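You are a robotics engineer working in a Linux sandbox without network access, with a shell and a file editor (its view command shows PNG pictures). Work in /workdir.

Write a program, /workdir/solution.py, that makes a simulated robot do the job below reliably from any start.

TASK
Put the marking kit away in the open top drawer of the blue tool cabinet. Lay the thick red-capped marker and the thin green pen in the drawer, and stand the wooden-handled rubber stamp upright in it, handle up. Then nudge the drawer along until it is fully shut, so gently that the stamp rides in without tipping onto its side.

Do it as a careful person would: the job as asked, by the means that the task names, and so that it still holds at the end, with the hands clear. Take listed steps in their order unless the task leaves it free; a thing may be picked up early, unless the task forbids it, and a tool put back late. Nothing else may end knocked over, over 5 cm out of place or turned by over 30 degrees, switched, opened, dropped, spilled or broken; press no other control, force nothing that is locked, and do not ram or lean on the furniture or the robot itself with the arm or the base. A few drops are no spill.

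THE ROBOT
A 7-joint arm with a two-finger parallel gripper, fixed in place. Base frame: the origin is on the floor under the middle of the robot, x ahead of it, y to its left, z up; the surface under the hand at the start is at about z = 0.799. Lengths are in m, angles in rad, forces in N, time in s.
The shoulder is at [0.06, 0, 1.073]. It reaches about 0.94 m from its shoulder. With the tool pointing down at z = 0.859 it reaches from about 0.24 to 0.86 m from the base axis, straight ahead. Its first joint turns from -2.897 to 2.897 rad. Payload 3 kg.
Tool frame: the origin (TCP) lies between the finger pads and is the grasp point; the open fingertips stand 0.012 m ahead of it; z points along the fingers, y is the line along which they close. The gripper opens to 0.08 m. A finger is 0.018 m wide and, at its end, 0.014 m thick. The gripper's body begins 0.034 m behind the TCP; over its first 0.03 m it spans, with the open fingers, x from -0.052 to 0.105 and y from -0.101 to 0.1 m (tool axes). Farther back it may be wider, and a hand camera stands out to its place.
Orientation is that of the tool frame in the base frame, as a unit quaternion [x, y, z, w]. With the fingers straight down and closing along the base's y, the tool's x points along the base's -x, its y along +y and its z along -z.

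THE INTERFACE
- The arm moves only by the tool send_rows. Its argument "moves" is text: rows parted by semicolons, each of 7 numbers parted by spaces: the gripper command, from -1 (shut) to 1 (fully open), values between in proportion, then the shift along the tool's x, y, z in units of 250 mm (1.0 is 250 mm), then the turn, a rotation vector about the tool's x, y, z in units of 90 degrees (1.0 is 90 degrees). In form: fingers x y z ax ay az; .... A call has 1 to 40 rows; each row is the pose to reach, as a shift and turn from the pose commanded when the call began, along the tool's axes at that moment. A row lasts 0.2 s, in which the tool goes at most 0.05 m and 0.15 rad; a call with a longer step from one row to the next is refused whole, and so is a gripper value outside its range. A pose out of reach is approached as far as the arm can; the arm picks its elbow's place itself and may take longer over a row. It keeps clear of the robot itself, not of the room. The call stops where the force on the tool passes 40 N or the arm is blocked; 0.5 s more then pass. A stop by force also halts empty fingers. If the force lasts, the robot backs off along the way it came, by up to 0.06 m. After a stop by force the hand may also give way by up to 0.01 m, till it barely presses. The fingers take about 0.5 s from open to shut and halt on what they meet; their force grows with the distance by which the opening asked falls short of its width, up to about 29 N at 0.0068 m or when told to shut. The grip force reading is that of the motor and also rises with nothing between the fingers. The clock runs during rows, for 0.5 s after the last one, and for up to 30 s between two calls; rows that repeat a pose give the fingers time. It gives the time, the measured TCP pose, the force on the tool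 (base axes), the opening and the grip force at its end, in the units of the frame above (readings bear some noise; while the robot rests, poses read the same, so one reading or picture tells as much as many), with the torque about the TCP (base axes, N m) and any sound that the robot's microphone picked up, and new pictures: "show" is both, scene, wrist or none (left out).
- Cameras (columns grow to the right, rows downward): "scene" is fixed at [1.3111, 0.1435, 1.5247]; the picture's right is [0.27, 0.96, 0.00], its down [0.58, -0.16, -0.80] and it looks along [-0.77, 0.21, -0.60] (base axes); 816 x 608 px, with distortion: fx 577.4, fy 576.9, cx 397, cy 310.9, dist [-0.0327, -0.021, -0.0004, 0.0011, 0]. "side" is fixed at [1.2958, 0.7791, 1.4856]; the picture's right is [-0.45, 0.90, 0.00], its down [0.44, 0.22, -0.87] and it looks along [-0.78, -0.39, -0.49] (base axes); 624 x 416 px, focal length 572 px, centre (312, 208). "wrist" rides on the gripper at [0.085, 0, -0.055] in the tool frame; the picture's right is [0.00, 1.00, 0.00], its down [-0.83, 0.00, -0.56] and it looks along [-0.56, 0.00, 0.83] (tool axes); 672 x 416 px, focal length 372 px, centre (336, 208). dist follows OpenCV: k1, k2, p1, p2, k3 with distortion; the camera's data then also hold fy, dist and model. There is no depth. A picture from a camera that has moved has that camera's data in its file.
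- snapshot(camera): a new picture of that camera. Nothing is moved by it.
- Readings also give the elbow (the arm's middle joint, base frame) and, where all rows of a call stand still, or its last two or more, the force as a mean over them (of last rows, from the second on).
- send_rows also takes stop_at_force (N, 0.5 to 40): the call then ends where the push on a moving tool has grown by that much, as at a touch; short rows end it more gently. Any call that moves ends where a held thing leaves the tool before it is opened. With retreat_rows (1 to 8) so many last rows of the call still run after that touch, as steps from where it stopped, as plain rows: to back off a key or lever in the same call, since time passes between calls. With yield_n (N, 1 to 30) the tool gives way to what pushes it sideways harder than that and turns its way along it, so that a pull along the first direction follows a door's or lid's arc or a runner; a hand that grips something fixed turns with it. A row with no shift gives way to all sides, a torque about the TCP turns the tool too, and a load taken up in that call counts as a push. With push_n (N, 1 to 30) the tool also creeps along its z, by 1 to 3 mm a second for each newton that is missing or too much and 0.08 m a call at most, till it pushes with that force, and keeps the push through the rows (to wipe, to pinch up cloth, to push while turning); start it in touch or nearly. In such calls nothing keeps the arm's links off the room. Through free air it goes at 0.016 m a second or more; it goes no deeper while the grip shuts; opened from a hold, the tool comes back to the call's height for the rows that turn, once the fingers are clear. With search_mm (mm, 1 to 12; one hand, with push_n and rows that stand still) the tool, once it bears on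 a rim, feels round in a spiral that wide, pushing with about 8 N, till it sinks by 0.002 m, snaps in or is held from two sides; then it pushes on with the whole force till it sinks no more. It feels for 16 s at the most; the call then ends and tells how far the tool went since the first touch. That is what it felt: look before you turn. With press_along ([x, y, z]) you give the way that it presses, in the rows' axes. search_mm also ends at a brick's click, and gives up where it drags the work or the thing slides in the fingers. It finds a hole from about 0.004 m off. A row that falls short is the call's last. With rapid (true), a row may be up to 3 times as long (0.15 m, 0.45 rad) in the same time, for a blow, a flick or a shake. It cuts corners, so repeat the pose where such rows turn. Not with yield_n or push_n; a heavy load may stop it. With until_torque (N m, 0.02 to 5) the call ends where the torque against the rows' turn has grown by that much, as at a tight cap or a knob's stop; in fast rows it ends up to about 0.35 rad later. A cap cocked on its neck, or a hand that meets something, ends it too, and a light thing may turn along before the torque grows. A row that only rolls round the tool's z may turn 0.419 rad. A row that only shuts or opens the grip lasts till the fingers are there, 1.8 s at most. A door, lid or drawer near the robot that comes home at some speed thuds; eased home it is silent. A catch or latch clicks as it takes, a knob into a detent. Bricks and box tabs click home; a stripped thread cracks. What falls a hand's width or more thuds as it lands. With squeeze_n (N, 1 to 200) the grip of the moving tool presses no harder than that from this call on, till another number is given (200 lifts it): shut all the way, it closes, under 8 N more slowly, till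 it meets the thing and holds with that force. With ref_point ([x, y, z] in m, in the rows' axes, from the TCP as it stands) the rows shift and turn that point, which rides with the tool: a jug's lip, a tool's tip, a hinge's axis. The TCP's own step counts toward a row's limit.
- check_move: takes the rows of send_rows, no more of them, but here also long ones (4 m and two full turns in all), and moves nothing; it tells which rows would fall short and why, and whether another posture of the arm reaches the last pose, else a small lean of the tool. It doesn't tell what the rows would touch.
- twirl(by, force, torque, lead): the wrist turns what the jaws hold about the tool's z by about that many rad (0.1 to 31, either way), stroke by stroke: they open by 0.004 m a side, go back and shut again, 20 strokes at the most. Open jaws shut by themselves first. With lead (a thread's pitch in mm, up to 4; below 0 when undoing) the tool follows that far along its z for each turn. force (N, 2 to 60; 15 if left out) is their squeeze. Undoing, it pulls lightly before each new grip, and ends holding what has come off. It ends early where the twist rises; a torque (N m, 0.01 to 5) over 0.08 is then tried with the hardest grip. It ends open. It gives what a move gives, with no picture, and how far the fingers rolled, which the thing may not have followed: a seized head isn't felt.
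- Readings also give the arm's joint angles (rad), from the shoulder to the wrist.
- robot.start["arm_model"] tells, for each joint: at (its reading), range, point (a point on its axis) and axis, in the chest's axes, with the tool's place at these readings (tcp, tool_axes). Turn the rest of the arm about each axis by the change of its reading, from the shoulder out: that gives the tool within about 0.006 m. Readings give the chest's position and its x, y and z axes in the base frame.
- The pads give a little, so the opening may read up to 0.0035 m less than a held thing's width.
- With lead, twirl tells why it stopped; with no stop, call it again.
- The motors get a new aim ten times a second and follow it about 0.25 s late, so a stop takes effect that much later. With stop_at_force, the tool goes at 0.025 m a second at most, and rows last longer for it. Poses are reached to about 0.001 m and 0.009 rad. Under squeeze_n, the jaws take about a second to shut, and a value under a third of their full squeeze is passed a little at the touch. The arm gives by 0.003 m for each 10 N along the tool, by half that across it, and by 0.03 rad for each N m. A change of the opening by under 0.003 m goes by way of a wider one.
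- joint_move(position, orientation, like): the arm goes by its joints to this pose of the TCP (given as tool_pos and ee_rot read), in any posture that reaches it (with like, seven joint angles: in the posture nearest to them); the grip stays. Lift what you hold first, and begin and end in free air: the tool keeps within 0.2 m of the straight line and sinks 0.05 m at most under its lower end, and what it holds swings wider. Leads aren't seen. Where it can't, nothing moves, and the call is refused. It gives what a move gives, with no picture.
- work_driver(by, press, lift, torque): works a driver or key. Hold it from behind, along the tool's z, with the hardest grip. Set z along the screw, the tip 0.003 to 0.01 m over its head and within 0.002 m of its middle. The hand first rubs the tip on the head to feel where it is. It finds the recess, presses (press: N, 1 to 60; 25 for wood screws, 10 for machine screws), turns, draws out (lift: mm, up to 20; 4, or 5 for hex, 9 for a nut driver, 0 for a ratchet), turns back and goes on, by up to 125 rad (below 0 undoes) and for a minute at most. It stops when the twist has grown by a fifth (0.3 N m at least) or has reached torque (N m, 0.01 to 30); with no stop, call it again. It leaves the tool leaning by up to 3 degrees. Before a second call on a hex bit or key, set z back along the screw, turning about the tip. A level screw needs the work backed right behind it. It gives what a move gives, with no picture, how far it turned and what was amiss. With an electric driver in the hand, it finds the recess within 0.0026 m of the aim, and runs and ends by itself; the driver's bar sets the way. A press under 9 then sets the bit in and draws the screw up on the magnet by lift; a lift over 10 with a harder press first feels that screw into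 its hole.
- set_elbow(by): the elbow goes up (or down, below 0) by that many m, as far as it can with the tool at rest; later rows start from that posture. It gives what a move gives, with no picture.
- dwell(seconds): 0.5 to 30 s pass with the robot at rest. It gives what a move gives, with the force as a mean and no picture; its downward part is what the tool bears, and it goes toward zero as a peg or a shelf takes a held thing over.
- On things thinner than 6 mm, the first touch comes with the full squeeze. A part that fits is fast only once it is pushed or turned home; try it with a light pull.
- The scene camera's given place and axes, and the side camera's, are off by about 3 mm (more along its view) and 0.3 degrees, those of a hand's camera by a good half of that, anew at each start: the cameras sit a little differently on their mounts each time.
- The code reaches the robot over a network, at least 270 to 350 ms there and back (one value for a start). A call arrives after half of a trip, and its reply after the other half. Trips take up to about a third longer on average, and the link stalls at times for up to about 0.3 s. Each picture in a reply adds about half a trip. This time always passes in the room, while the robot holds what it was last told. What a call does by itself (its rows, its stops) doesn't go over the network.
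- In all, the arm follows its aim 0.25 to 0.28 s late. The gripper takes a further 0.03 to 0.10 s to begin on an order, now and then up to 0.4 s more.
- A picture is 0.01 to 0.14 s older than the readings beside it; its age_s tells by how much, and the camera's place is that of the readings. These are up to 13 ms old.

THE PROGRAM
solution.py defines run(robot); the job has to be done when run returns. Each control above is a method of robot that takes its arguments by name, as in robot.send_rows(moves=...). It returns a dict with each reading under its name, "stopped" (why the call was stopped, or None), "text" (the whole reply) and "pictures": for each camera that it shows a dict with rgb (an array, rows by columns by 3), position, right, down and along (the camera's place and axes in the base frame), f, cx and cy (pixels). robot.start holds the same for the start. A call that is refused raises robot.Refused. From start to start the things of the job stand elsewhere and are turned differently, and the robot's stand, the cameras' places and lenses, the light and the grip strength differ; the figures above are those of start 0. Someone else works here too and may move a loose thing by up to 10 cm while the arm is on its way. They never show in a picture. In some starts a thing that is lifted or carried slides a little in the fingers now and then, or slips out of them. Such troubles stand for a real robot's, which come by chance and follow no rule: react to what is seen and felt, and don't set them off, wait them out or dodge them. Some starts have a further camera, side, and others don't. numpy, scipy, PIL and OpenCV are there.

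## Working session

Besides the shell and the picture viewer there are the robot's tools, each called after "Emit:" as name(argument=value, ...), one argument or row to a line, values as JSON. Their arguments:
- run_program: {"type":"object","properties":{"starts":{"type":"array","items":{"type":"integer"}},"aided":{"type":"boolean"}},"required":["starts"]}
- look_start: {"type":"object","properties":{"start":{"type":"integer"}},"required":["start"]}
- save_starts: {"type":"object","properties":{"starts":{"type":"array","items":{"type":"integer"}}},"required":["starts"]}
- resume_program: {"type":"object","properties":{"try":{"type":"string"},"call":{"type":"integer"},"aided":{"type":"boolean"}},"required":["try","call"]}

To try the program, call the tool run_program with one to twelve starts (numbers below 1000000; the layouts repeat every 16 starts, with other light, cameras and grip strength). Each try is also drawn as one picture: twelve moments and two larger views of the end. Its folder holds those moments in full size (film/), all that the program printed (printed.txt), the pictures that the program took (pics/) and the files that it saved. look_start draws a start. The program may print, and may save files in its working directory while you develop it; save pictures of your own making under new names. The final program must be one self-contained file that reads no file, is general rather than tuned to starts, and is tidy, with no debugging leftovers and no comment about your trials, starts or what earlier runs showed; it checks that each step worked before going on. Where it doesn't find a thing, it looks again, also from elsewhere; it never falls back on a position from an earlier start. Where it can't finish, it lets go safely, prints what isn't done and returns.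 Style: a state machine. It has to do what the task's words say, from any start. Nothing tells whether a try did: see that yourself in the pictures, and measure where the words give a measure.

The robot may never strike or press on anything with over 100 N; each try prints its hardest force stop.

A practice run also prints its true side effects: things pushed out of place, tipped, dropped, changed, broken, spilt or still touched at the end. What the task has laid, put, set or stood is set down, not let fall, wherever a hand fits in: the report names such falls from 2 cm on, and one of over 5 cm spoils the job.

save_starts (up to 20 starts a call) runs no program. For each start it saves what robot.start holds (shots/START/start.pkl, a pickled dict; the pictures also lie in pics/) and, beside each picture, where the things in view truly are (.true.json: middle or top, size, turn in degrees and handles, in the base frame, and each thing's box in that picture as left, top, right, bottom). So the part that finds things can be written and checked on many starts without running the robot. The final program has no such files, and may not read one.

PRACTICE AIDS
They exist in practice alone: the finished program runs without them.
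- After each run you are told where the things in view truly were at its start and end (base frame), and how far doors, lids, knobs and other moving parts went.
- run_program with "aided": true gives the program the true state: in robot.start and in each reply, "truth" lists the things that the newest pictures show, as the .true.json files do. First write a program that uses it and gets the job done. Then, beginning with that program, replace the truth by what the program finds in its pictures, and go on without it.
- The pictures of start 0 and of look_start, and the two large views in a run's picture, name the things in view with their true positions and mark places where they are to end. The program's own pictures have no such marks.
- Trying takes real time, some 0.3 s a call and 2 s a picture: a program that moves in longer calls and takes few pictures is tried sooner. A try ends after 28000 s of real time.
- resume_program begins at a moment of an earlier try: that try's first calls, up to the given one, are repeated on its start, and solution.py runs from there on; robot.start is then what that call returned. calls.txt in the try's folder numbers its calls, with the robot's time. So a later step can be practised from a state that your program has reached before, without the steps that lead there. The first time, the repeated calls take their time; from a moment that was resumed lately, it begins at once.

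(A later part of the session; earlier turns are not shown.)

```bash
cd /workdir && wc -l src/*.py && cat build.sh && cat src/a_head.py && cat src/d_job.py
```

```text
  113 src/a_head.py
  420 src/b_vision.py
  475 src/c_plan.py
  506 src/d_job.py
 1514 total
# sh build.sh [extra dev files...]
cd /workdir && cat src/a_head.py src/b_vision.py src/c_plan.py src/d_job.py "$@" > solution.py && python3 -m py_compile solution.py
"""Put the marking kit away in the tool cabinet's top drawer and ease the drawer shut.

The cabinet and the three things are found by fitting their shapes to the pictures.
Grips, resting places, viewpoints and routes are chosen among sampled candidates by
reach and clearance. A state machine (class Job) does the steps and checks each one.
Lengths are in m, angles in rad, forces in N; places are in the base frame unless noted.
"""
import collections
import copy
import enum
import functools
import itertools
from dataclasses import dataclass
from typing import NamedTuple

import cv2
import numpy as np
from scipy.spatial import KDTree
from scipy.spatial.transform import Rotation

UP = np.array([0.0, 0.0, 1.0])


# --------------------------------------------------------------------------- geometry

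def unit(vectors):
    return vectors / (np.linalg.norm(vectors, axis=-1, keepdims=True) + 1e-12)


def dot(a, b):
    return (a * b).sum(-1)


def wrapped(angle):
    return (angle + np.pi) % (2 * np.pi) - np.pi


def turn(rotvec):
    return Rotation.from_rotvec(rotvec).as_matrix()


def yawed(angle):
    return turn(np.multiply.outer(angle, UP))


def swing(start, end):
    """The smallest rotation that takes one direction to another."""
    normal = np.cross(start, end)
    return turn(unit(normal) * np.arctan2(np.linalg.norm(normal), start @ end))


def grid(*values):
    """All combinations of the given values, one per row."""
    return np.array(list(itertools.product(*values)), float)


class Frame(NamedTuple):
    place: np.ndarray
    axes: np.ndarray

    def outward(self, points):
        return np.asarray(points) @ self.axes.T + self.place

    def inward(self, points):
        return (np.asarray(points) - self.place) @ self.axes

    def carrying(self, inner):
        return Frame(self.outward(inner.place), self.axes @ inner.axes)

    def seen_from(self, outer):
        return Frame(outer.inward(self.place), outer.axes.T @ self.axes)


def corners(box):
    """A box is given by its spans: ((x0, x1), (y0, y1), (z0, z1))."""
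    return grid(*box)


def skin(box, spacing):
    """Points all over the faces of a box."""
    points = grid(*(np.linspace(a, b, int(np.ceil(abs(b - a) / spacing)) + 1) for a, b in box))
    return points[np.isclose(points[:, :, None], box).any((1, 2))]


def box_distance(boxes, points):
    """Signed distance of points from the nearest of some boxes, all in one frame."""
    coordinates = np.ascontiguousarray(np.moveaxis(np.atleast_2d(points), -1, 0), np.float32)
    nearest = np.inf
    for box in boxes:
        x, y, z = (np.abs(values - float(a + b) / 2) - abs(float(b - a)) / 2 for values, (a, b) in zip(coordinates, box))
        outside = np.sqrt(np.maximum(x, 0) ** 2 + np.maximum(y, 0) ** 2 + np.maximum(z, 0) ** 2)
        nearest = np.minimum(nearest, outside + np.minimum(np.maximum(np.maximum(x, y), z), 0))
    return nearest


def climb(score, start, steps, halvings):
    """Pattern search for the parameters with the highest score."""
    best, top = np.array(start, float), score(np.array(start, float))
    moves = np.diag(steps)
    moves = [*moves, *(a + sign * b for a, b in itertools.combinations(moves, 2) for sign in (1, -1))]
    for level in range(halvings + 1):
        for _ in range(12):
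            before = top
            for move, sign in itertools.product(moves, (1, -1)):
                trial = best + sign * move / 2 ** level
                value = score(trial)
                if value > top:
                    best, top = trial, value
            if top == before:
                break
    return best, top


# --------------------------------------------------------------------------- moving the arm

class Setback(Exception):
    """A step did not work; the job goes on from what is then seen."""


class Arm:
    """The robot, moved by stances."""

    ROW_TIME, MOST_ROWS, CEILING = 0.2, 40, 1.2

    def __init__(self, robot):
        self.robot, self.reading = robot, robot.start
        self.opening = FULL_OPENING

    @property
    def tool(self):
        return Frame(np.array(self.reading["tool_pos"]), Rotation.from_quat(self.reading["ee_rot"]).as_matrix())

    @property
    def last_joint(self):
        return self.reading["joint angles"][6]

    @property
    def stance(self):
        return stances_of(*self.tool, last_joint=self.last_joint)

    @property
    def width(self):
        return self.reading["grip_width"]

    def send(self, steps, openings, **options):
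        """Send rows of shifts and turns. Returns why the call was stopped, or None."""
        rows = np.column_stack([2 * np.array(openings) / FULL_OPENING - 1, steps[:, :3] / 0.25, steps[:, 3:] / (np.pi / 2)])
        moves = ";".join(" ".join(f"{value:.5f}" for value in row) for row in rows)
        self.reading = self.robot.send_rows(moves=moves, **options)
        self.opening = openings[-1]
        return self.reading["stopped"]

    def follow(self, stances, **options):
        tool = self.tool
        turns = Rotation.from_matrix(tool.axes.T @ axes_of(stances)).as_rotvec()
        return self.send(np.column_stack([tool.inward(stances[:, :3]), turns]), [self.opening] * len(stances), **options)

    def glide(self, goal, speed=0.2):
        """Go to a stance through free air, easing in and out; speed is the highest on the way."""
        start = self.stance
        shift = np.linalg.norm((goal - start)[:3])
        rotation = np.abs((goal - start)[3]) + np.linalg.norm((goal - start)[4:])
        if shift < 0.0015 and rotation < 0.012:
            return
        count = int(np.ceil(1.5 * max(shift, rotation * 0.32) / (speed * self.ROW_TIME))) + 1
        if count > self.MOST_ROWS or rotation > 2.6:
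            self.glide(between(start, goal, [0.5])[0], speed)
            self.glide(goal, speed)
            return
        shares = np.arange(1, count + 1) / count
        stopped = self.follow(between(start, goal, shares ** 2 * (3 - 2 * shares)))
        if stopped:
            raise Setback(f"the move was {stopped}")

    def feel(self, goal, speed, force):
        """Go slowly toward a stance till the push grows by that force. Returns why it stopped early, or None."""
        start = self.stance
        count = int(np.clip(np.ceil(np.linalg.norm((goal - start)[:3]) / (speed * self.ROW_TIME)), 2, self.MOST_ROWS))
        return self.follow(between(start, goal, np.arange(1, count + 1) / count), stop_at_force=force)

    def fingers(self, opening, step=0.02):
        """Open or shut the fingers where the tool is, by that much in each row."""
        if abs(opening - self.opening) > 0.001:
            count = max(1, int(abs(opening - self.width) / step))
            openings = [*np.linspace(self.width, opening, count + 1)[1:].clip(0, FULL_OPENING), opening]
            self.send(np.zeros((len(openings), 6)), openings)

    def rise(self, height, speed):
        self.glide(lifted(self.stance, np.clip(self.CEILING - self.stance[2], 0, height)), speed)

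    def withdraw(self):
        """Draw the fingers back from what is between them, lift the hand and open it."""
        if self.stance[2] < self.CEILING:
            self.glide(within_reach(backed(self.stance, 0.045)), 0.06)
            self.rise(0.06, 0.1)
        self.fingers(FULL_OPENING)

    def keep_elbow_up(self):
        sag = posture(*self.tool).elbow[2] - self.reading["elbow"][2]
        if sag > 0.02:
            self.reading = self.robot.set_elbow(by=float(sag))

    def view(self, camera, reply=None):
        """A picture without what the robot itself hides; a new one unless a reply is given."""
        picture = (reply or self.robot.snapshot(camera=camera))["pictures"][camera]
        boxes = finger_boxes(self.width) + (list(HAND_BOXES) if camera != "wrist" else [])
        hiding = [self.tool.outward(corners([(min(span) - 0.002, max(span) + 0.002) for span in box])) for box in boxes]
        if camera != "wrist":
            middles, radii = limbs(self.stance[None])
            ball = unit(skin(((-1, 1),) * 3, 1))
            hiding += [middle + radius * ball for middle, radius in zip(middles[0], radii)]
        return View(picture, hiding)


# --------------------------------------------------------------------------- the job

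class State(enum.Enum):
    LOCATE = enum.auto()      # find the cabinet and its open drawer
    SURVEY = enum.auto()      # look over the top from close by
    CHOOSE = enum.auto()      # decide what to move next, and by which grip
    SEARCH = enum.auto()      # look for a thing whose place isn't known well
    APPROACH = enum.auto()    # hover before the thing and look again
    GRIP = enum.auto()
    CARRY = enum.auto()
    SET_DOWN = enum.auto()
    INSPECT = enum.auto()     # see that all three are in the drawer as asked
    NUDGE = enum.auto()
    CONFIRM = enum.auto()     # see that the drawer is shut
    RECOVER = enum.auto()
    GIVE_UP = enum.auto()
    END = enum.auto()


class Move(NamedTuple):
    shape: Shape
    seen: Sighting
    grip: Grip
    destination: Destination


class Job:
    """Each state has a method of its name, which returns the next state."""

    MOST_STEPS, MOST_SETBACKS, MOST_GRIPS, MOST_LOOKS, MOST_NUDGES = 250, 24, 10, 7, 4
    NEAR = 0.7              # a sighting from farther away is only a hint
    RUN_UP = 0.03           # how far before the handle the nudge begins
    SHUT_WITHIN = 0.007     # a gap that can't be told from none
    SEARCH_AREAS = (("top", (-HALF_WIDTH, 0.0)), ("drawer", (-DRAWER_HALF_WIDTH, DRAWER_HALF_WIDTH)),
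                    ("top", (0.0, HALF_WIDTH)))

    def __init__(self, robot):
        self.arm = Arm(robot)
        self.fixed_cameras = [name for name in robot.start["pictures"] if name != "wrist"]
        self.views = []             # of the whole room, while the cabinet isn't found
        self.cabinet = None
        self.things = {}            # the newest sighting of each thing that is not in the hand
        self.from_afar = {}         # the newest sighting of each thing by each fixed camera
        self.laid = set()           # what the hand has set down in the drawer
        self.abandoned = set()
        self.looks = {shape: [] for shape in KIT}       # stances from which a thing was looked for in vain
        self.failed_grips = []
        self.tries = collections.Counter()
        self.sought = self.move = self.held = None
        self.closing = self.felt_home = self.shut = False

    def run(self):
        state = State.LOCATE
        while state is not State.END:
            if not (self.may_try("steps", self.MOST_STEPS) and self.tries["setbacks"] <= self.MOST_SETBACKS):
                state = State.GIVE_UP
            try:
                state = getattr(self, "do_" + state.name.lower())()
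            except (Setback, self.arm.robot.Refused) as setback:
                print(f"{state.name.lower()}: {setback}")
                self.tries["setbacks"] += 1
                state = State.END if state is State.GIVE_UP else State.RECOVER
        undone = [f"the {shape.name} is not put away" for shape in KIT if not self.is_stowed(shape)]
        undone += [] if self.shut else ["the drawer is not shut"]
        print("Not done: " + "; ".join(undone) + "." if undone else "The kit is put away and the drawer is shut.")

    def may_try(self, what, most):
        self.tries[what] += 1
        return self.tries[what] <= most

    # ----- what is known

    @property
    def room(self):
        return Room(self.cabinet, dict(self.things))

    def is_sighted(self, shape):
        return shape in self.things and self.things[shape].distance < self.NEAR

    def rests_in_drawer(self, shape):
        return shape in self.things and self.things[shape].surface == "drawer" and self.things[shape].rest == 0

    def is_stowed(self, shape):
        return shape in self.laid and self.rests_in_drawer(shape)

    def unsighted(self):
        return [shape for shape in KIT if shape not in self.abandoned and not self.is_sighted(shape)]

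    def doubt(self, shape):
        """Take what is known of a thing as a mere hint, so that it is looked at anew."""
        if shape in self.things:
            self.things[shape] = self.things[shape]._replace(distance=self.NEAR)

    def look(self, cameras=()):
        """Bring all places up to date. Returns the wrist camera's view and the things that it shows."""
        view = self.arm.view("wrist")
        self.cabinet.add_marks(view)
        self.cabinet.settle()
        self.cabinet.add_cloth(view)
        views, shown = self.cabinet.surface_views(view), set()
        for shape in KIT:
            known = self.things.get(shape)
            seen = find_thing(views, shape, self.cabinet, known if self.is_sighted(shape) else None)
            if seen and (seen.distance < self.NEAR or not self.is_sighted(shape)):
                self.things[shape] = seen
                shown.add(shape)
            elif known and is_gone(views, shape, known):
                del self.things[shape]
        for camera in cameras:
            self.look_from_afar(camera, self.arm.view(camera), set(KIT) - shown)
        return view, shown

    def look_from_afar(self, camera, view, unshown):
        """Let a fixed camera give hints on things that have moved where the wrist camera doesn't see them."""
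        views = self.cabinet.surface_views(view)
        for shape in KIT:
            seen, known = find_thing(views, shape, self.cabinet), self.things.get(shape)
            if seen is None or match(views[seen.surface], shape, seen.frame).visible < 0.85:
                continue
            before, self.from_afar[camera, shape] = self.from_afar.get((camera, shape)), seen
            changed = before is None or apart(shape, seen, before) > 0.012
            if shape in unshown and changed and (known is None or apart(shape, seen, known) > 0.028):
                self.things[shape] = seen._replace(distance=max(seen.distance, self.NEAR))

    # ----- steps that several states use

    def go(self, goals):
        """Take the empty hand to the first of the goals to which there is a way. Returns whether there was one."""
        routes = (self.room.route(self.arm.stance, goal, self.arm.width) for goal in goals)
        route = next(filter(None, routes), None)
        for stance in route or ():
            self.arm.glide(stance)
        self.arm.keep_elbow_up()
        return route is not None

    def aim_at(self, points, shunned=()):
        """Point the wrist camera at some points, if there is a way to a viewpoint."""
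        self.go(viewpoints(self.room, points, self.arm.stance, shunned))
        self.arm.fingers(FULL_OPENING)

    def stretch_of(self, surface, across):
        """Points all over a stretch of the top or of the drawer."""
        _, (front, back), (height, _) = self.cabinet.surfaces()[surface]
        along = np.linspace(front, back, 7) if surface == "top" else np.linspace(front + 0.03, back - 0.04, 7)
        return self.cabinet.frame.outward(grid(np.linspace(*across, 7), along, [height]))

    def destinations(self, room, shape, out_of_the_way=False):
        """Where a thing may be taken next, the most direct way first."""
        seen = room.things[shape]
        if out_of_the_way and seen.surface == "top":
            yield on_top(room, shape)
        yield in_drawer(room, shape)
        if seen.rest > 0:
            yield on_top(room, shape)
            if next(grips(room, shape, self.arm.stance, seen.rest, ()), None):
                yield for_standing_up(room, shape, self.arm.stance)

    def plan(self, room, shape, out_of_the_way=False):
        if self.tries[shape] < self.MOST_GRIPS:
            for destination in self.destinations(room, shape, out_of_the_way):
                grip = plan_grip(room, shape, self.arm.stance, destination, self.failed_grips)
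                if grip:
                    return Move(shape, room.things[shape], grip, destination)
        return None

    def moves(self, shape):
        """Plans for a thing, and then for what is in its way; None for each that can't be made."""
        room = self.room
        yield self.plan(room, shape)
        others = [other for other in room.things if other is not shape]
        for blockers in (*([other] for other in others), others):
            if self.plan(room.without(*blockers), shape):
                for other in blockers:
                    yield self.plan(room, other, out_of_the_way=True)

    def check_places(self, cameras=()):
        """Make sure that the things near the hand are still where they were."""
        before = dict(self.things)
        self.look(cameras)
        for shape, known in before.items():
            now = self.things.get(shape)
            near = any(np.linalg.norm(seen.frame.place - self.arm.tool.place) < 0.25 for seen in (known, now) if seen)
            if near and (now is None or apart(shape, now, known) > 0.012):
                raise Setback(f"the {shape.name} is not where it was")

    def is_holding(self):
        return self.held is not None and self.arm.opening == 0 and self.arm.width > 0.4 * self.held.width

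    def check_hold(self):
        if not self.is_holding():
            raise Setback(f"the {self.held.shape.name} is no longer in the fingers")

    def set_down(self, surface, rest):
        """Lower the held thing till it is felt to touch, and let it go."""
        arm, held, floor = self.arm, self.held, self.cabinet.surfaces()[surface][2][0]
        height = landing_height(arm.tool.axes, held, floor, rest)
        for force in (3, 6):
            arm.feel(lifted(arm.stance, height - 0.015 - arm.stance[2]), 0.006, force)
            self.check_hold()
            if arm.stance[2] < height + 0.006:
                break
        place = np.append(arm.tool.outward(held.frame.place)[:2], floor + held.shape.rests[rest][1])
        self.things[held.shape] = Sighting(Frame(place, levelled(arm.tool.axes, held, rest) @ held.frame.axes), surface, rest, 0.3)
        if (surface, rest) == ("drawer", 0):
            self.laid.add(held.shape)
        arm.fingers(held.release_opening, 0.004)
        self.held = None
        arm.withdraw()

    # ----- the states

    def do_locate(self):
        arm = self.arm
        views = {camera: arm.view(camera, None if self.views else arm.robot.start) for camera in (*self.fixed_cameras, "wrist")}
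        self.views += views.values()
        cabinet = Cabinet.find(self.views)
        openings = [opening for opening in map(cabinet.drawer_opening, self.views) if opening is not None] if cabinet else []
        if not openings:
            if not self.may_try("turns", 3):
                print("no cabinet with an open drawer is to be seen")
                return State.GIVE_UP
            joint = LAST_JOINT_MIDDLE + 1.6 * (2 - self.tries["turns"])
            arm.glide(lifted(arm.stance, 0.03) + [0, 0, 0, arm.last_joint - joint, 0, 0])
            return State.LOCATE
        self.cabinet, cabinet.opening = cabinet, float(np.median(openings))
        for camera in self.fixed_cameras:
            self.look_from_afar(camera, views[camera], KIT)
        return State.SURVEY

    def do_survey(self):
        across = [self.cabinet.frame.inward(seen.frame.place)[0] for seen in self.things.values() if seen.surface == "top"]
        middle = np.clip(np.mean(across or [0.0]), 0.17 - HALF_WIDTH, HALF_WIDTH - 0.17)
        self.aim_at(self.stretch_of("top", (middle - 0.17, middle + 0.17)))
        self.look()
        return State.CHOOSE

    def do_choose(self):
        if self.unsighted():
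            self.sought = self.unsighted()[0]
            return State.SEARCH
        todo = [shape for shape in KIT if not self.is_stowed(shape) and shape not in self.abandoned]
        if not todo:
            return State.GIVE_UP if self.abandoned else State.INSPECT
        move = next(filter(None, self.moves(todo[0])), None)
        if move:
            self.move = move
            return State.APPROACH
        if self.may_try(("second look", todo[0]), 2):
            self.doubt(todo[0])
        elif self.rests_in_drawer(todo[0]):
            print(f"the {todo[0].name} is left in the drawer as it fell")
            self.laid.add(todo[0])
        else:
            print(f"there is no way to grip the {todo[0].name}")
            self.abandoned.add(todo[0])
        return State.CHOOSE

    def do_search(self):
        shape, looks = self.sought, self.looks[self.sought]
        hint = self.things.get(shape)
        if hint:
            points = hint.frame.outward(shape.anchor) + grid([-0.08, 0, 0.08], [-0.08, 0, 0.08], [0])
        else:
            points = self.stretch_of(*self.SEARCH_AREAS[len(looks) % len(self.SEARCH_AREAS)])
        self.aim_at(points, looks)
        self.things.pop(shape, None)
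        self.look(self.fixed_cameras)
        looks.append(self.arm.stance)
        if self.is_sighted(shape):
            looks.clear()
        elif len(looks) >= self.MOST_LOOKS:
            print(f"the {shape.name} is nowhere to be seen")
            self.abandoned.add(shape)
        return State.CHOOSE

    def do_approach(self):
        shape = self.move.shape
        if not self.go([within_reach(backed(self.move.grip.stance, HOVER))]):
            raise Setback(f"there is no way to the {shape.name}")
        self.arm.fingers(FULL_OPENING)
        self.look(self.fixed_cameras[:1])
        before, state = self.move, self.do_choose()
        same = state is State.APPROACH and self.move.shape is shape and apart(shape, self.move.seen, before.seen) < 0.02
        return State.GRIP if same else state

    def do_grip(self):
        arm, shape, grip = self.arm, self.move.shape, self.move.grip
        if not self.go([within_reach(backed(grip.stance, HOVER))]):
            raise Setback(f"there is no way to the {shape.name}")
        arm.fingers(grip.opening)
        arm.glide(within_reach(backed(grip.stance, 0.045)), 0.08)
        self.check_places(self.fixed_cameras[:1])
        self.tries[shape] += 1
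        close = backed(grip.stance, 0.008)
        if arm.feel(close, 0.02, 5) and np.linalg.norm((arm.stance - close)[:3]) > 0.004:
            self.failed_grips.append(grip.stance)
            raise Setback("the hand met something on the way down")
        self.check_places()
        arm.feel(lifted(grip.stance, -0.003) if grip.on_surface else grip.stance, 0.006, 3)
        miss = frame_of(grip.stance).inward(arm.tool.place)
        arm.fingers(0.0, 0.005)
        if not 0.6 * grip.held.width < arm.width < grip.held.width + 0.008:
            self.failed_grips.append(grip.stance)
            raise Setback(f"the fingers did not close on the {shape.name}")
        self.held = grip.held._replace(frame=Frame(grip.held.frame.place - miss * [1, 0, 1], grip.held.frame.axes))
        self.laid.discard(shape)
        del self.things[shape]
        arm.rise(0.025, 0.06)
        return State.CARRY

    def do_carry(self):
        self.check_hold()
        room, shape = self.room, self.held.shape
        for destination in (self.move.destination, on_top(room, shape)):
            route = carry_route(room, self.held, self.arm.stance, destination)
            if route:
                self.move = self.move._replace(destination=destination)
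                for stance in route:
                    self.arm.glide(stance, 0.15)
                    self.check_hold()
                return State.SET_DOWN
        raise Setback(f"there is no way to carry the {shape.name}")

    def do_set_down(self):
        arm, (shape, frame, _), (surface, rest, *_) = self.arm, self.held, self.move.destination
        if shape.stands and rest == 0:
            seen = fit_held(arm.view("wrist"), shape, arm.tool, frame)
            if seen and seen.axes[:, 2] @ frame.axes[:, 2] < np.cos(0.13) and self.may_try("levelling", 8):
                self.held = self.held._replace(frame=seen)
                return State.CARRY
        self.set_down(surface, rest)
        if shape not in self.look()[1]:
            self.doubt(shape)
        return State.CHOOSE

    def do_inspect(self):
        across = [self.cabinet.frame.inward(seen.frame.place)[0] for seen in self.things.values()]
        self.aim_at(self.stretch_of("drawer", (min(across) - 0.05, max(across) + 0.05)))
        view, shown = self.look()
        self.cabinet.opening = self.cabinet.drawer_opening(view) or self.cabinet.opening
        if shown != set(KIT) and self.may_try("inspections", 1):
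            for shape in set(KIT) - shown:
                self.doubt(shape)
        self.closing = not self.unsighted() and all(map(self.is_stowed, KIT))
        return State.NUDGE if self.closing else State.CHOOSE

    def do_nudge(self):
        """Touch the handle softly, walk the drawer in at an even pace, and creep up to its stop."""
        arm, cabinet = self.arm, self.cabinet
        if not self.may_try("nudges", self.MOST_NUDGES):
            return State.GIVE_UP
        inward = np.append(cabinet.frame.axes[:, 1], np.zeros(3))
        arm.fingers(0.0)
        if not self.go(stance - self.RUN_UP * inward for stance in nudges(self.room, arm.stance)):
            raise Setback("there is no way to the drawer's handle")
        home = arm.stance + (self.RUN_UP + cabinet.opening) * inward
        for gap, speed in ((cabinet.opening - 0.015, 0.008), (0.025, 0.025), (-0.015, 0.006)):
            goal = home - gap * inward
            if (goal - arm.stance) @ inward > 0.002 and arm.feel(goal, speed, 6 + 4 * self.tries["nudges"]):
                break
        cabinet.opening = max((home - arm.stance) @ inward, 0.0)
        self.felt_home = cabinet.opening < self.SHUT_WITHIN
        arm.glide(arm.stance - 0.04 * inward, 0.06)
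        arm.rise(0.12, 0.15)
        return State.CONFIRM

    def do_confirm(self):
        cabinet = self.cabinet
        self.aim_at(cabinet.frame.outward(grid([-0.12, 0, 0.12], np.array([-0.08, 0.02]) - cabinet.opening, [HANDLE_Z])))
        view = self.arm.view("wrist")
        cabinet.add_marks(view)
        cabinet.settle()
        opening = cabinet.drawer_opening(view)
        self.shut = self.felt_home and (opening is None or opening < self.SHUT_WITHIN)
        if self.shut:
            return State.END
        cabinet.opening = max(cabinet.opening, opening or 0.0)
        return State.NUDGE

    def do_recover(self):
        arm = self.arm
        if self.cabinet is None:
            return State.LOCATE
        if self.is_holding():
            arm.rise(0.03, 0.06)
            return State.CARRY
        self.held = None
        arm.fingers(max(arm.opening, 0.04), 0.01)
        arm.withdraw()
        if self.closing:
            return State.CONFIRM
        self.look(self.fixed_cameras)
        return State.CHOOSE

    def do_give_up(self):
        if self.is_holding():
            surface = "top" if self.cabinet.frame.inward(self.arm.tool.place)[1] > 0 else "drawer"
            self.set_down(surface, self.move.seen.rest)
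        else:
            self.arm.withdraw()
        return State.END


def run(robot):
    Job(robot).run()
```

```bash
cd /workdir && cat src/b_vision.py
```

```text
# --------------------------------------------------------------------------- pictures

def ramp(value, low, high):
    return np.clip((value - low) / (high - low), 0, 1).astype(np.float32)


def colour_classes(rgb):
    """How much each pixel belongs to each colour, from 0 to 1, after a white balance."""
    image = cv2.GaussianBlur(rgb.astype(np.float32), (0, 0), 0.6)
    few = image[::4, ::4].reshape(-1, 3)
    grey = few[(np.ptp(few, axis=1) < 0.27 * few.max(1)) & (few.max(1) > 15)]
    if len(grey) > 50:
        cast = grey[grey.sum(1) <= np.percentile(grey.sum(1), 40)].mean(0)
        image *= cast.mean() / cast
    red, green, blue = cv2.split(image)
    value = np.maximum(np.maximum(red, green), blue)
    lowest = np.minimum(np.minimum(red, green), blue)
    warmth = (red - blue) / (red + 10)
    hue = (green - blue) / np.maximum(red - blue, 1)
    blueness = ramp((blue - red) / (blue + 12), 0.10, 0.24)
    wood = ramp(warmth, 0.18, 0.30) * ramp(hue, 0.22, 0.32) * ramp(hue, 0.80, 0.68)
    white = ramp(lowest, 80, 125) * ramp((value - lowest) / (value + 10), 0.28, 0.18)
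    narrow, broad = (cv2.morphologyEx(lowest, cv2.MORPH_TOPHAT, np.ones((size, size))) for size in (41, 121))
    return {
        "blue": blueness,
        "dark": ramp(value, 110, 75) * (1 - blueness),
        "red": ramp((red - green) / (red + 10), 0.22, 0.38) * ramp(hue, 0.30, 0.20),
        "wood": wood,
        "label": np.maximum(wood, ramp(lowest, 45, 80) * (1 - blueness)),
        "metal": ramp(narrow, 14, 40) * ramp((value - lowest) / (value + 10), 0.40, 0.25),
        "green": ramp((green - np.maximum(red, blue)) / (green + 10), 0.05, 0.15),
        "white": white,
        "barrel": white * ramp(broad, 25, 55),
    }


class View:
    """One picture with its camera. What the given convex solids hide is left out."""

    def __init__(self, picture, hiding=()):
        axes = np.column_stack([picture[name] for name in ("right", "down", "along")])
        self.camera = Frame(np.array(picture["position"], float), axes)
        self.focal = np.array([picture["f"], picture.get("fy", picture["f"])])
        self.centre = np.array([picture["cx"], picture["cy"]])
        self.lens = np.array(picture.get("dist", np.zeros(5)), float)
        self.size = np.array(picture["rgb"].shape[1::-1])
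        self.clear = np.ones(picture["rgb"].shape[:2], np.float32)
        for solid in hiding:
            pixels, depth = self.project(solid)
            if depth.min() > 0.01:
                cv2.fillConvexPoly(self.clear, cv2.convexHull(pixels.astype(np.int32)), 0)
        self.colour = {name: share * self.clear for name, share in colour_classes(picture["rgb"]).items()}

    def limited_to(self, mask):
        view = copy.copy(self)
        view.clear = self.clear * mask
        view.colour = {name: share * mask for name, share in self.colour.items()}
        return view

    def project(self, points):
        local = self.camera.inward(points)
        depth = local[..., 2]
        x, y = np.moveaxis(local[..., :2] / np.maximum(depth, 1e-3)[..., None], -1, 0)
        if self.lens.any():
            k1, k2, p1, p2, k3 = self.lens
            r2 = np.minimum(x * x + y * y, 1.2)
            gain = 1 + r2 * (k1 + r2 * (k2 + r2 * k3))
            x, y = (x * gain + 2 * p1 * x * y + p2 * (r2 + 2 * x * x),
                    y * gain + 2 * p2 * x * y + p1 * (r2 + 2 * y * y))
        return np.clip(np.stack([x, y], -1) * self.focal + self.centre, -2e4, 2e4), depth

    def meet(self, pixels, height):
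        """Where the rays of pixels meet a level plane."""
        flat = cv2.undistortPoints(((pixels - self.centre) / self.focal).reshape(-1, 1, 2), np.eye(3), self.lens)
        rays = np.insert(flat.reshape(pixels.shape), 2, 1.0, axis=-1) @ self.camera.axes.T
        return self.camera.place + rays * (height - self.camera.place[2]) / np.minimum(rays[..., 2:], -1e-3)

    def sample(self, image, points):
        """Values of an image at a list or a table of points; 0 outside the picture."""
        pixels, depth = self.project(points)
        pixels[depth < 0.01] = -10
        table = pixels.astype(np.float32).reshape(len(pixels), -1, 2)
        return cv2.remap(image, table, None, cv2.INTER_LINEAR).reshape(depth.shape)


# --------------------------------------------------------------------------- the cabinet
# Its frame: the origin is on the floor under the middle of its front, x to the right, y to the back.

HALF_WIDTH, DEPTH, TOP_Z = 0.34, 0.46, 0.96
RIM_WIDTH, RIM_Z = 0.008, 0.97
DRAWER_HALF_WIDTH, DRAWER_Z, DRAWER_SIDE_Z, DRAWER_TRAVEL = 0.30, 0.799, 0.90, 0.375
PANEL_THICKNESS, PANEL_Z = 0.02, 0.932
HANDLE_DEPTH, HANDLE_Z, HANDLE_LIP_Z = 0.035, 0.929, 0.914


class Cabinet:
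    """Where the cabinet stands and how far its top drawer is open."""

    SIDES = (((0, -1), 0.0, (-0.32, 0.32)), ((0, 1), DEPTH, (-0.32, 0.32)),
             ((-1, 0), HALF_WIDTH, (0.02, 0.44)), ((1, 0), HALF_WIDTH, (0.02, 0.44)))

    def __init__(self, x, y, yaw):
        self.stand = np.array([x, y, yaw])
        self.opening = None
        self.marks = np.zeros((0, 6))
        self.cloth = np.zeros((0, 3))

    @property
    def frame(self):
        return Frame(np.array([*self.stand[:2], 0.0]), yawed(self.stand[2]))

    @classmethod
    def find(cls, views):
        """Search for a dark top in a blue rim with a dark drawer before it. None if there is none."""
        cell, reach, half = 0.01, 1.9, 56
        ticks = np.arange(-reach, reach, cell / 2) + cell / 4
        plane = np.stack([*np.meshgrid(ticks, ticks), np.full((len(ticks),) * 2, RIM_Z - 0.004)], -1)
        blue, dark = (cv2.resize(sum(view.sample(view.colour[name] - 0.3 * view.clear, plane) for view in views),
                                 None, fx=0.5, fy=0.5, interpolation=cv2.INTER_AREA) for name in ("blue", "dark"))
        offsets = np.arange(-half, half + 1) * cell
        patch = np.stack([*np.meshgrid(offsets, offsets), np.zeros((len(offsets),) * 2)], -1)
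        guesses = []
        for yaw in np.radians(np.arange(0, 360, 2.5)):
            x, y, _ = np.moveaxis(patch @ yawed(yaw), -1, 0)
            outside = np.maximum(np.abs(x) - HALF_WIDTH, np.abs(y) - DEPTH / 2)
            rim = np.abs(outside + RIM_WIDTH / 2) < 0.007
            mat = (outside < -0.025) & (outside > -0.06)
            drawer = (np.abs(x) < 0.15) & (np.abs(y + DEPTH / 2 + 0.13) < 0.07)
            behind = (np.abs(x) < 0.15) & (np.abs(y - DEPTH / 2 - 0.13) < 0.07)
            rim, mat, drawer, behind = (np.float32(part / part.sum()) for part in (rim, mat, drawer, behind))
            match = (cv2.matchTemplate(blue, rim - mat, cv2.TM_CCORR)
                     + cv2.matchTemplate(dark, 0.6 * mat + 0.3 * (drawer - behind), cv2.TM_CCORR))
            _, value, _, where = cv2.minMaxLoc(match)
            middle = (np.array(where) + half + 0.5) * cell - reach
            guesses.append((value, *(middle - yawed(yaw)[:2, 1] * DEPTH / 2), yaw))
        cabinet = cls(*max(guesses)[1:])
        for span in (0.04, 0.03):
            cabinet.marks = np.zeros((0, 6))
            for view in views:
                cabinet.add_marks(view, span)
            cabinet.settle()
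        sides_seen = np.unique(cabinet.marks[cabinet.fitting(), 2:4], axis=0, return_counts=True)[1]
        return cabinet if (sides_seen >= 8).sum() >= 3 else None

    def add_marks(self, view, span=0.035):
        """Note points on the edges of the blue rim: x, y, the side's normal, its offset, the error."""
        frame, step, width = self.frame, 0.0005, 8
        eye = frame.inward(view.camera.place)
        shifts = np.arange(-span, span, step)
        for normal, outer, extent in self.SIDES:
            normal = np.array([*normal, 0.0])
            line = np.outer(np.arange(*extent, 0.02), np.abs(np.cross(normal, UP)))
            from_within = eye @ normal < outer - RIM_WIDTH
            edges = [(outer - RIM_WIDTH, TOP_Z if from_within else RIM_Z, 1)]
            if from_within:
                edges.append((outer, RIM_Z, -1))
            for offset, height, sign in edges:
                points = frame.outward(line[:, None] + np.outer(offset + shifts, normal) + height * UP)
                total = np.cumsum(view.sample(view.colour["blue"], points), axis=1)
                rise = sign * (total[:, 2 * width:] - 2 * total[:, width:-width] + total[:, :-2 * width]) / width
                good = (rise.max(1) > 0.45) & (view.sample(view.clear, points).min(1) > 0.99)
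                found = points[np.arange(len(line)), rise.argmax(1) + width][good]
                error = 0.0015 + 0.013 * np.linalg.norm(found - view.camera.place, axis=1) ** 2
                side = np.tile([*normal[:2], offset], (len(found), 1))
                self.marks = np.vstack([self.marks, np.column_stack([found[:, :2], side, error])])

    def misfits(self):
        local = (self.marks[:, :2] - self.stand[:2]) @ self.frame.axes[:2, :2]
        return local, dot(local, self.marks[:, 2:4]) - self.marks[:, 4]

    def fitting(self):
        return np.abs(self.misfits()[1]) < self.marks[:, 5]

    def settle(self):
        """Robust least squares over all marks so far."""
        normal, error = self.marks[:, 2:4], self.marks[:, 5]
        for strictness in (0, 0, 0.5, 1, 1, 2, 2, 2):
            local, misfit = self.misfits()
            slope = np.column_stack([normal, local[:, 0] * normal[:, 1] - local[:, 1] * normal[:, 0]])
            weight = 1 / (error ** 2 + (strictness * misfit) ** 2)
            change = np.linalg.solve((slope.T * weight) @ slope + 100 * np.eye(3), (slope.T * weight) @ misfit)
            self.stand += [*(self.frame.axes[:2, :2] @ change[:2]), change[2]]

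    def add_cloth(self, view):
        """Note the points of the top that the blue cloth covers."""
        points = self.frame.outward(grid(np.arange(-0.31, 0.31, 0.005), np.arange(0.03, DEPTH - 0.03, 0.005), [TOP_Z]))
        unseen = self.cloth[view.sample(view.clear, self.cloth) < 0.99] if len(self.cloth) else self.cloth
        self.cloth = np.vstack([unseen, points[view.sample(view.colour["blue"], points) > 0.8]])

    def drawer_opening(self, view):
        """How far the drawer is out, by the line where its bright handle meets blue. None if unseen."""
        step = 0.001
        ys = np.arange(-DRAWER_TRAVEL - 0.06, 0.04, step)
        xs = np.arange(-0.26, 0.261, 0.02)
        points = self.frame.outward(grid(xs, ys, [HANDLE_Z + 0.001]).reshape(len(xs), len(ys), 3))
        blue, bright = (np.cumsum(view.sample(view.colour[name], points), axis=1) for name in ("blue", "white"))
        at = np.arange(25, len(ys) - 8)
        edge = (blue[:, at + 7] - 2 * blue[:, at] + blue[:, at - 7]) / 7
        handle = (bright[:, at - 3] - bright[:, at - 25]) / 22
        evidence = (np.maximum(edge, 0) * handle).sum(0)
        return -ys[at[evidence.argmax()]] if evidence.max() > 2.5 else None

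    def surfaces(self):
        """The level areas where a thing may lie, as flat boxes in the cabinet's frame."""
        return {"top": ((-HALF_WIDTH, HALF_WIDTH), (0, DEPTH), (TOP_Z, TOP_Z)),
                "drawer": ((-DRAWER_HALF_WIDTH, DRAWER_HALF_WIDTH), (PANEL_THICKNESS - self.opening, 0.06),
                           (DRAWER_Z, DRAWER_Z))}

    def in_sight(self, eyes, points):
        """Whether the walls round the drawer leave the lines from the eyes to the points free."""
        eyes, points = self.frame.inward(eyes), self.frame.inward(points)

        def crossing(height):
            share = np.maximum(height - points[..., 2], 0) / np.maximum(eyes[..., 2] - points[..., 2], 1e-3)
            return points + share[..., None] * (eyes - points)

        return (points[..., 2] > PANEL_Z) | ((crossing(RIM_Z)[..., 1] < 0)
                                             & (crossing(PANEL_Z)[..., 1] > PANEL_THICKNESS - self.opening)
                                             & (np.abs(crossing(DRAWER_SIDE_Z)[..., 0]) < DRAWER_HALF_WIDTH))

    def surface_views(self, view):
        """For each surface, the picture without what stands between it and the camera."""
        pixels = np.stack(np.meshgrid(*(np.arange(1.5, size, 4) for size in view.size)), -1)
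        low, high = np.transpose(self.surfaces()["drawer"])
        inside = np.clip(self.frame.inward(view.meet(pixels, DRAWER_Z + 0.01)), low + 0.01, high + [-0.01, 0, 0.01])
        free = self.in_sight(view.camera.place, self.frame.outward(inside)).astype(np.float32)
        return {"top": view, "drawer": view.limited_to(cv2.resize(free, tuple(view.size), interpolation=cv2.INTER_NEAREST))}


# --------------------------------------------------------------------------- the things

def turned_part(axis, *profile):
    """Vertices of a convex body of revolution about the x (0) or z (2) axis, from (position, radius) pairs."""
    angles = np.linspace(0, 2 * np.pi, 12, endpoint=False)
    points = np.array([[at, r * np.cos(a), r * np.sin(a)] for at, r in profile for a in angles])
    return np.roll(points, axis, axis=1)


class Hold(NamedTuple):
    point: tuple
    along: tuple        # the fingers close across this direction
    width: float


@dataclass(frozen=True, eq=False)
class Shape:
    name: str
    parts: tuple        # (colour, vertices of a convex part); the first has the colour that is searched for
    boxes: tuple        # what has to be kept clear of
    anchor: tuple       # the middle of what has the first colour
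    rests: tuple        # (rotation vector, height of the origin) for each way of resting; the first is the wanted one
    holds: tuple        # where it can be gripped; a thing is stood upright by the first
    stands: bool = False

    def skin(self):
        return np.vstack([skin(box, 0.012) for box in self.boxes])


MARKER = Shape(
    "marker",
    parts=(("red", turned_part(0, (0.021, 0.009), (0.064, 0.009), (0.0675, 0.007))),
           ("barrel", turned_part(0, (-0.061, 0.0085), (0.019, 0.0085))),
           ("red", turned_part(0, (-0.0675, 0.0075), (-0.062, 0.008)))),
    boxes=(((-0.0675, 0.0675), (-0.009, 0.009), (-0.009, 0.009)),),
    anchor=(0.044, 0, 0),
    rests=(((0, 0, 0), 0.009),),
    holds=tuple(Hold((x, 0, 0), (1, 0, 0), 0.017) for x in (0.003, -0.01, -0.022, -0.034, -0.046, 0.033, 0.045)))
PEN = Shape(
    "pen",
    parts=(("green", turned_part(0, (-0.063, 0.0048), (0.021, 0.0048))),
           ("metal", turned_part(0, (0.054, 0.0038), (0.069, 0.001))),
           ("metal", turned_part(0, (-0.071, 0.002), (-0.065, 0.002)))),
    boxes=(((-0.071, 0.071), (-0.005, 0.005), (-0.005, 0.005)),),
    anchor=(-0.021, 0, 0),
    rests=(((0, 0, 0), 0.005),),
    holds=tuple(Hold((x, 0, 0), (1, 0, 0), 0.01) for x in (0, 0.01, 0.022, 0.034, 0.042, -0.012, -0.024, -0.036, -0.048)))
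STAMP = Shape(
    "stamp",
    parts=(("wood", corners(((-0.0305, 0.0305), (-0.0148, 0.0148), (-0.06, -0.043)))),
           ("wood", turned_part(2, (-0.043, 0.0085), (-0.016, 0.007))),
           ("wood", turned_part(2, (-0.016, 0.007), (-0.004, 0.0128), (0.005, 0.0128), (0.014, 0.009))),
           *(("label", corners(((-0.023, 0.023), (side, side), (-0.058, -0.046)))) for side in (0.0149, -0.0149))),
    boxes=(((-0.031, 0.031), (-0.015, 0.015), (-0.064, -0.043)), ((-0.009, 0.009), (-0.009, 0.009), (-0.043, -0.012)),
           ((-0.013, 0.013), (-0.013, 0.013), (-0.012, 0.014))),
    anchor=(0, 0, -0.033),
    rests=(((0, 0, 0), 0.064), ((np.radians(92), 0, 0), 0.0135), ((0, np.radians(113), 0), 0.0135)),
    holds=(Hold((0, 0, 0), (0, 0, 1), 0.026), Hold((0, 0, -0.025), (0, 0, 1), 0.016),
           *(Hold((x, 0, -0.0535), (1, 0, 0), 0.021) for x in (0.023, -0.023))),
    stands=True)
KIT = (MARKER, PEN, STAMP)


class Sighting(NamedTuple):
    frame: Frame
    surface: str
    rest: int
    distance: float     # of the camera that saw it


def apart(shape, first, second):
    """How far two sightings of a thing differ."""
    return np.linalg.norm(first.frame.outward(shape.anchor) - second.frame.outward(shape.anchor))


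class Match(NamedTuple):
    score: float        # grows with every pixel that has the expected colour
    quality: float      # the share of the visible pixels that have it
    visible: float      # the share of the thing that is in view


def match(view, shape, frame):
    """Draw the shape at that pose and compare it with the picture."""
    pixels, depth = view.project(frame.outward(np.vstack([points for _, points in shape.parts])))
    low = np.maximum(np.floor(pixels.min(0)), -view.size // 2).astype(int)
    high = np.minimum(np.ceil(pixels.max(0)) + 1, 3 * view.size // 2).astype(int)
    first, last = np.maximum(low, 0), np.minimum(high, view.size)
    if depth.min() < 0.005 or (last <= first).any():
        return Match(0.0, 0.0, 0.0)
    ends = np.cumsum([len(points) for _, points in shape.parts])[:-1]
    outlines = [cv2.convexHull(part) for part in np.split(np.round((pixels - low) * 16).astype(np.int32), ends)]
    drawing = np.zeros((high - low)[::-1], np.uint8)
    for index in np.argsort([-part.mean() for part in np.split(depth, ends)]):
        cv2.fillConvexPoly(drawing, outlines[index], int(index) + 1, shift=4)
    window = np.s_[first[1]:last[1], first[0]:last[0]]
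    labels = drawing[first[1] - low[1]:last[1] - low[1], first[0] - low[0]:last[0] - low[0]]
    hits = sum(view.colour[colour][window][labels == index + 1].sum() for index, (colour, _) in enumerate(shape.parts))
    clear = view.clear[window] if shape.stands else view.clear[window] - view.colour["wood"][window]
    area = clear[labels > 0].sum()
    return Match(hits - 0.4 * area, hits / (area + 1), area / (np.count_nonzero(drawing) + 1))


def fit_resting(view, shape, rest, anchor_place, headings):
    """Fit place and heading of a thing that rests in a known way, from a guess for its anchor."""
    tipped = turn(shape.rests[rest][0])

    def posed(heading, along=0.0, across=0.0):
        level = yawed(heading)
        return Frame(anchor_place + level @ ([along, across, 0] - tipped @ shape.anchor), level @ tipped)

    start = max(headings, key=lambda heading: match(view, shape, posed(heading)).score)
    best, _ = climb(lambda guess: match(view, shape, posed(*guess)).score, (start, 0, 0), (0.12, 0.008, 0.004), 3)
    return posed(*best)


class Fit(NamedTuple):
    score: float
    quality: float
    seen: Sighting


def fresh_fits(view, shape, cabinet, surface):
    """Fit the thing to every patch of its colour on that surface."""
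    area = cabinet.surfaces()[surface]
    mask = cv2.morphologyEx((view.colour[shape.parts[0][0]] > 0.5).astype(np.uint8), cv2.MORPH_CLOSE, np.ones((7, 7)))
    count, labels, stats, middles = cv2.connectedComponentsWithStats(mask)
    cut_off = set(labels[cv2.erode(view.clear, np.ones((7, 7)), borderValue=0) == 0])
    blobs = [index for index in range(1, count) if stats[index, cv2.CC_STAT_AREA] >= 12]
    half_turn = np.radians(np.arange(0, 180, 10))

    def is_on_surface(point):
        return box_distance([area], [*cabinet.frame.inward(point)[:2], area[2][0]])[0] < 0.01

    for blob, (rest, (rotvec, height)) in itertools.product(blobs, enumerate(shape.rests)):
        anchor = view.meet(middles[blob], area[2][0] + height + (turn(rotvec) @ shape.anchor)[2])
        distance = np.linalg.norm(anchor - view.camera.place)
        size = stats[blob, cv2.CC_STAT_AREA] * (distance / view.focal[0]) ** 2
        # A part of the upright stamp can look like a fallen one, so that takes a whole and good view.
        fallen = rest > 0
        if size < 1.2e-4 or not is_on_surface(anchor) or (fallen and blob in cut_off):
            continue
        for headings in (half_turn, half_turn + np.pi)[:1 if shape.stands and not fallen else 2]:
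            frame = fit_resting(view, shape, rest, anchor, headings)
            found = match(view, shape, frame)
            doubtful = fallen or found.visible < 0.9
            if (found.quality > (0.77 if doubtful else 0.6) and found.visible > (0.95 if fallen else 0.55)
                    and is_on_surface(frame.place)):
                yield Fit(found.score * (0.95 if fallen else 1.0), found.quality, Sighting(frame, surface, rest, distance))


def follow_up_fits(view, shape, known):
    """Fit the thing where it was, if it shows there. A partial view only confirms the old sighting."""
    level = known.frame.axes @ turn(shape.rests[known.rest][0]).T
    anchor = known.frame.outward(shape.anchor)
    frame = fit_resting(view, shape, known.rest, anchor, [np.arctan2(level[1, 0], level[0, 0])])
    found = match(view, shape, frame)
    seen = known._replace(frame=frame, distance=np.linalg.norm(anchor - view.camera.place))
    if found.quality > 0.7 and found.visible > 0.3 and apart(shape, seen, known) < 0.012:
        whole = found.visible > 0.85
        yield Fit(found.score * (1.04 if whole else 1.15), found.quality, seen if whole else known)


def is_gone(views, shape, known):
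    """Whether the picture shows the thing's old place, and that it isn't there."""
    found = match(views[known.surface], shape, known.frame)
    return found.visible > 0.5 and found.quality < 0.3


def find_thing(views, shape, cabinet, known=None):
    """The best sighting of a thing in a picture, given as the views of the surfaces. None if it isn't seen well."""
    fits = [fit for surface, view in views.items() for fit in fresh_fits(view, shape, cabinet, surface)]
    if known:
        if not is_gone(views, shape, known):
            fits = [fit for fit in fits if fit.quality > 0.82]
        fits += follow_up_fits(views[known.surface], shape, known)
    return max(fits, key=lambda fit: fit.score).seen if fits else None


def fit_held(view, shape, tool, expected):
    """How the stamp hangs between the fingers, in the tool frame. None if it isn't seen well."""
    def posed(pitch, roll, spin, x, z):
        return Frame(expected.place + [x, 0, z], turn([roll, pitch, 0]) @ expected.axes @ yawed(spin))

    def score(guess):
        return match(view, shape, tool.carrying(posed(*guess))).score

    fits = [climb(score, (pitch, 0, 0, 0, 0), (0.08, 0.06, 0.15, 0.004, 0.003), 2) for pitch in (0, -0.4, 0.4)]
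    frame = posed(*max(fits, key=lambda fit: fit[1])[0])
    found = match(view, shape, tool.carrying(frame))
    return frame if found.quality > 0.8 and found.visible > 0.3 else None
```

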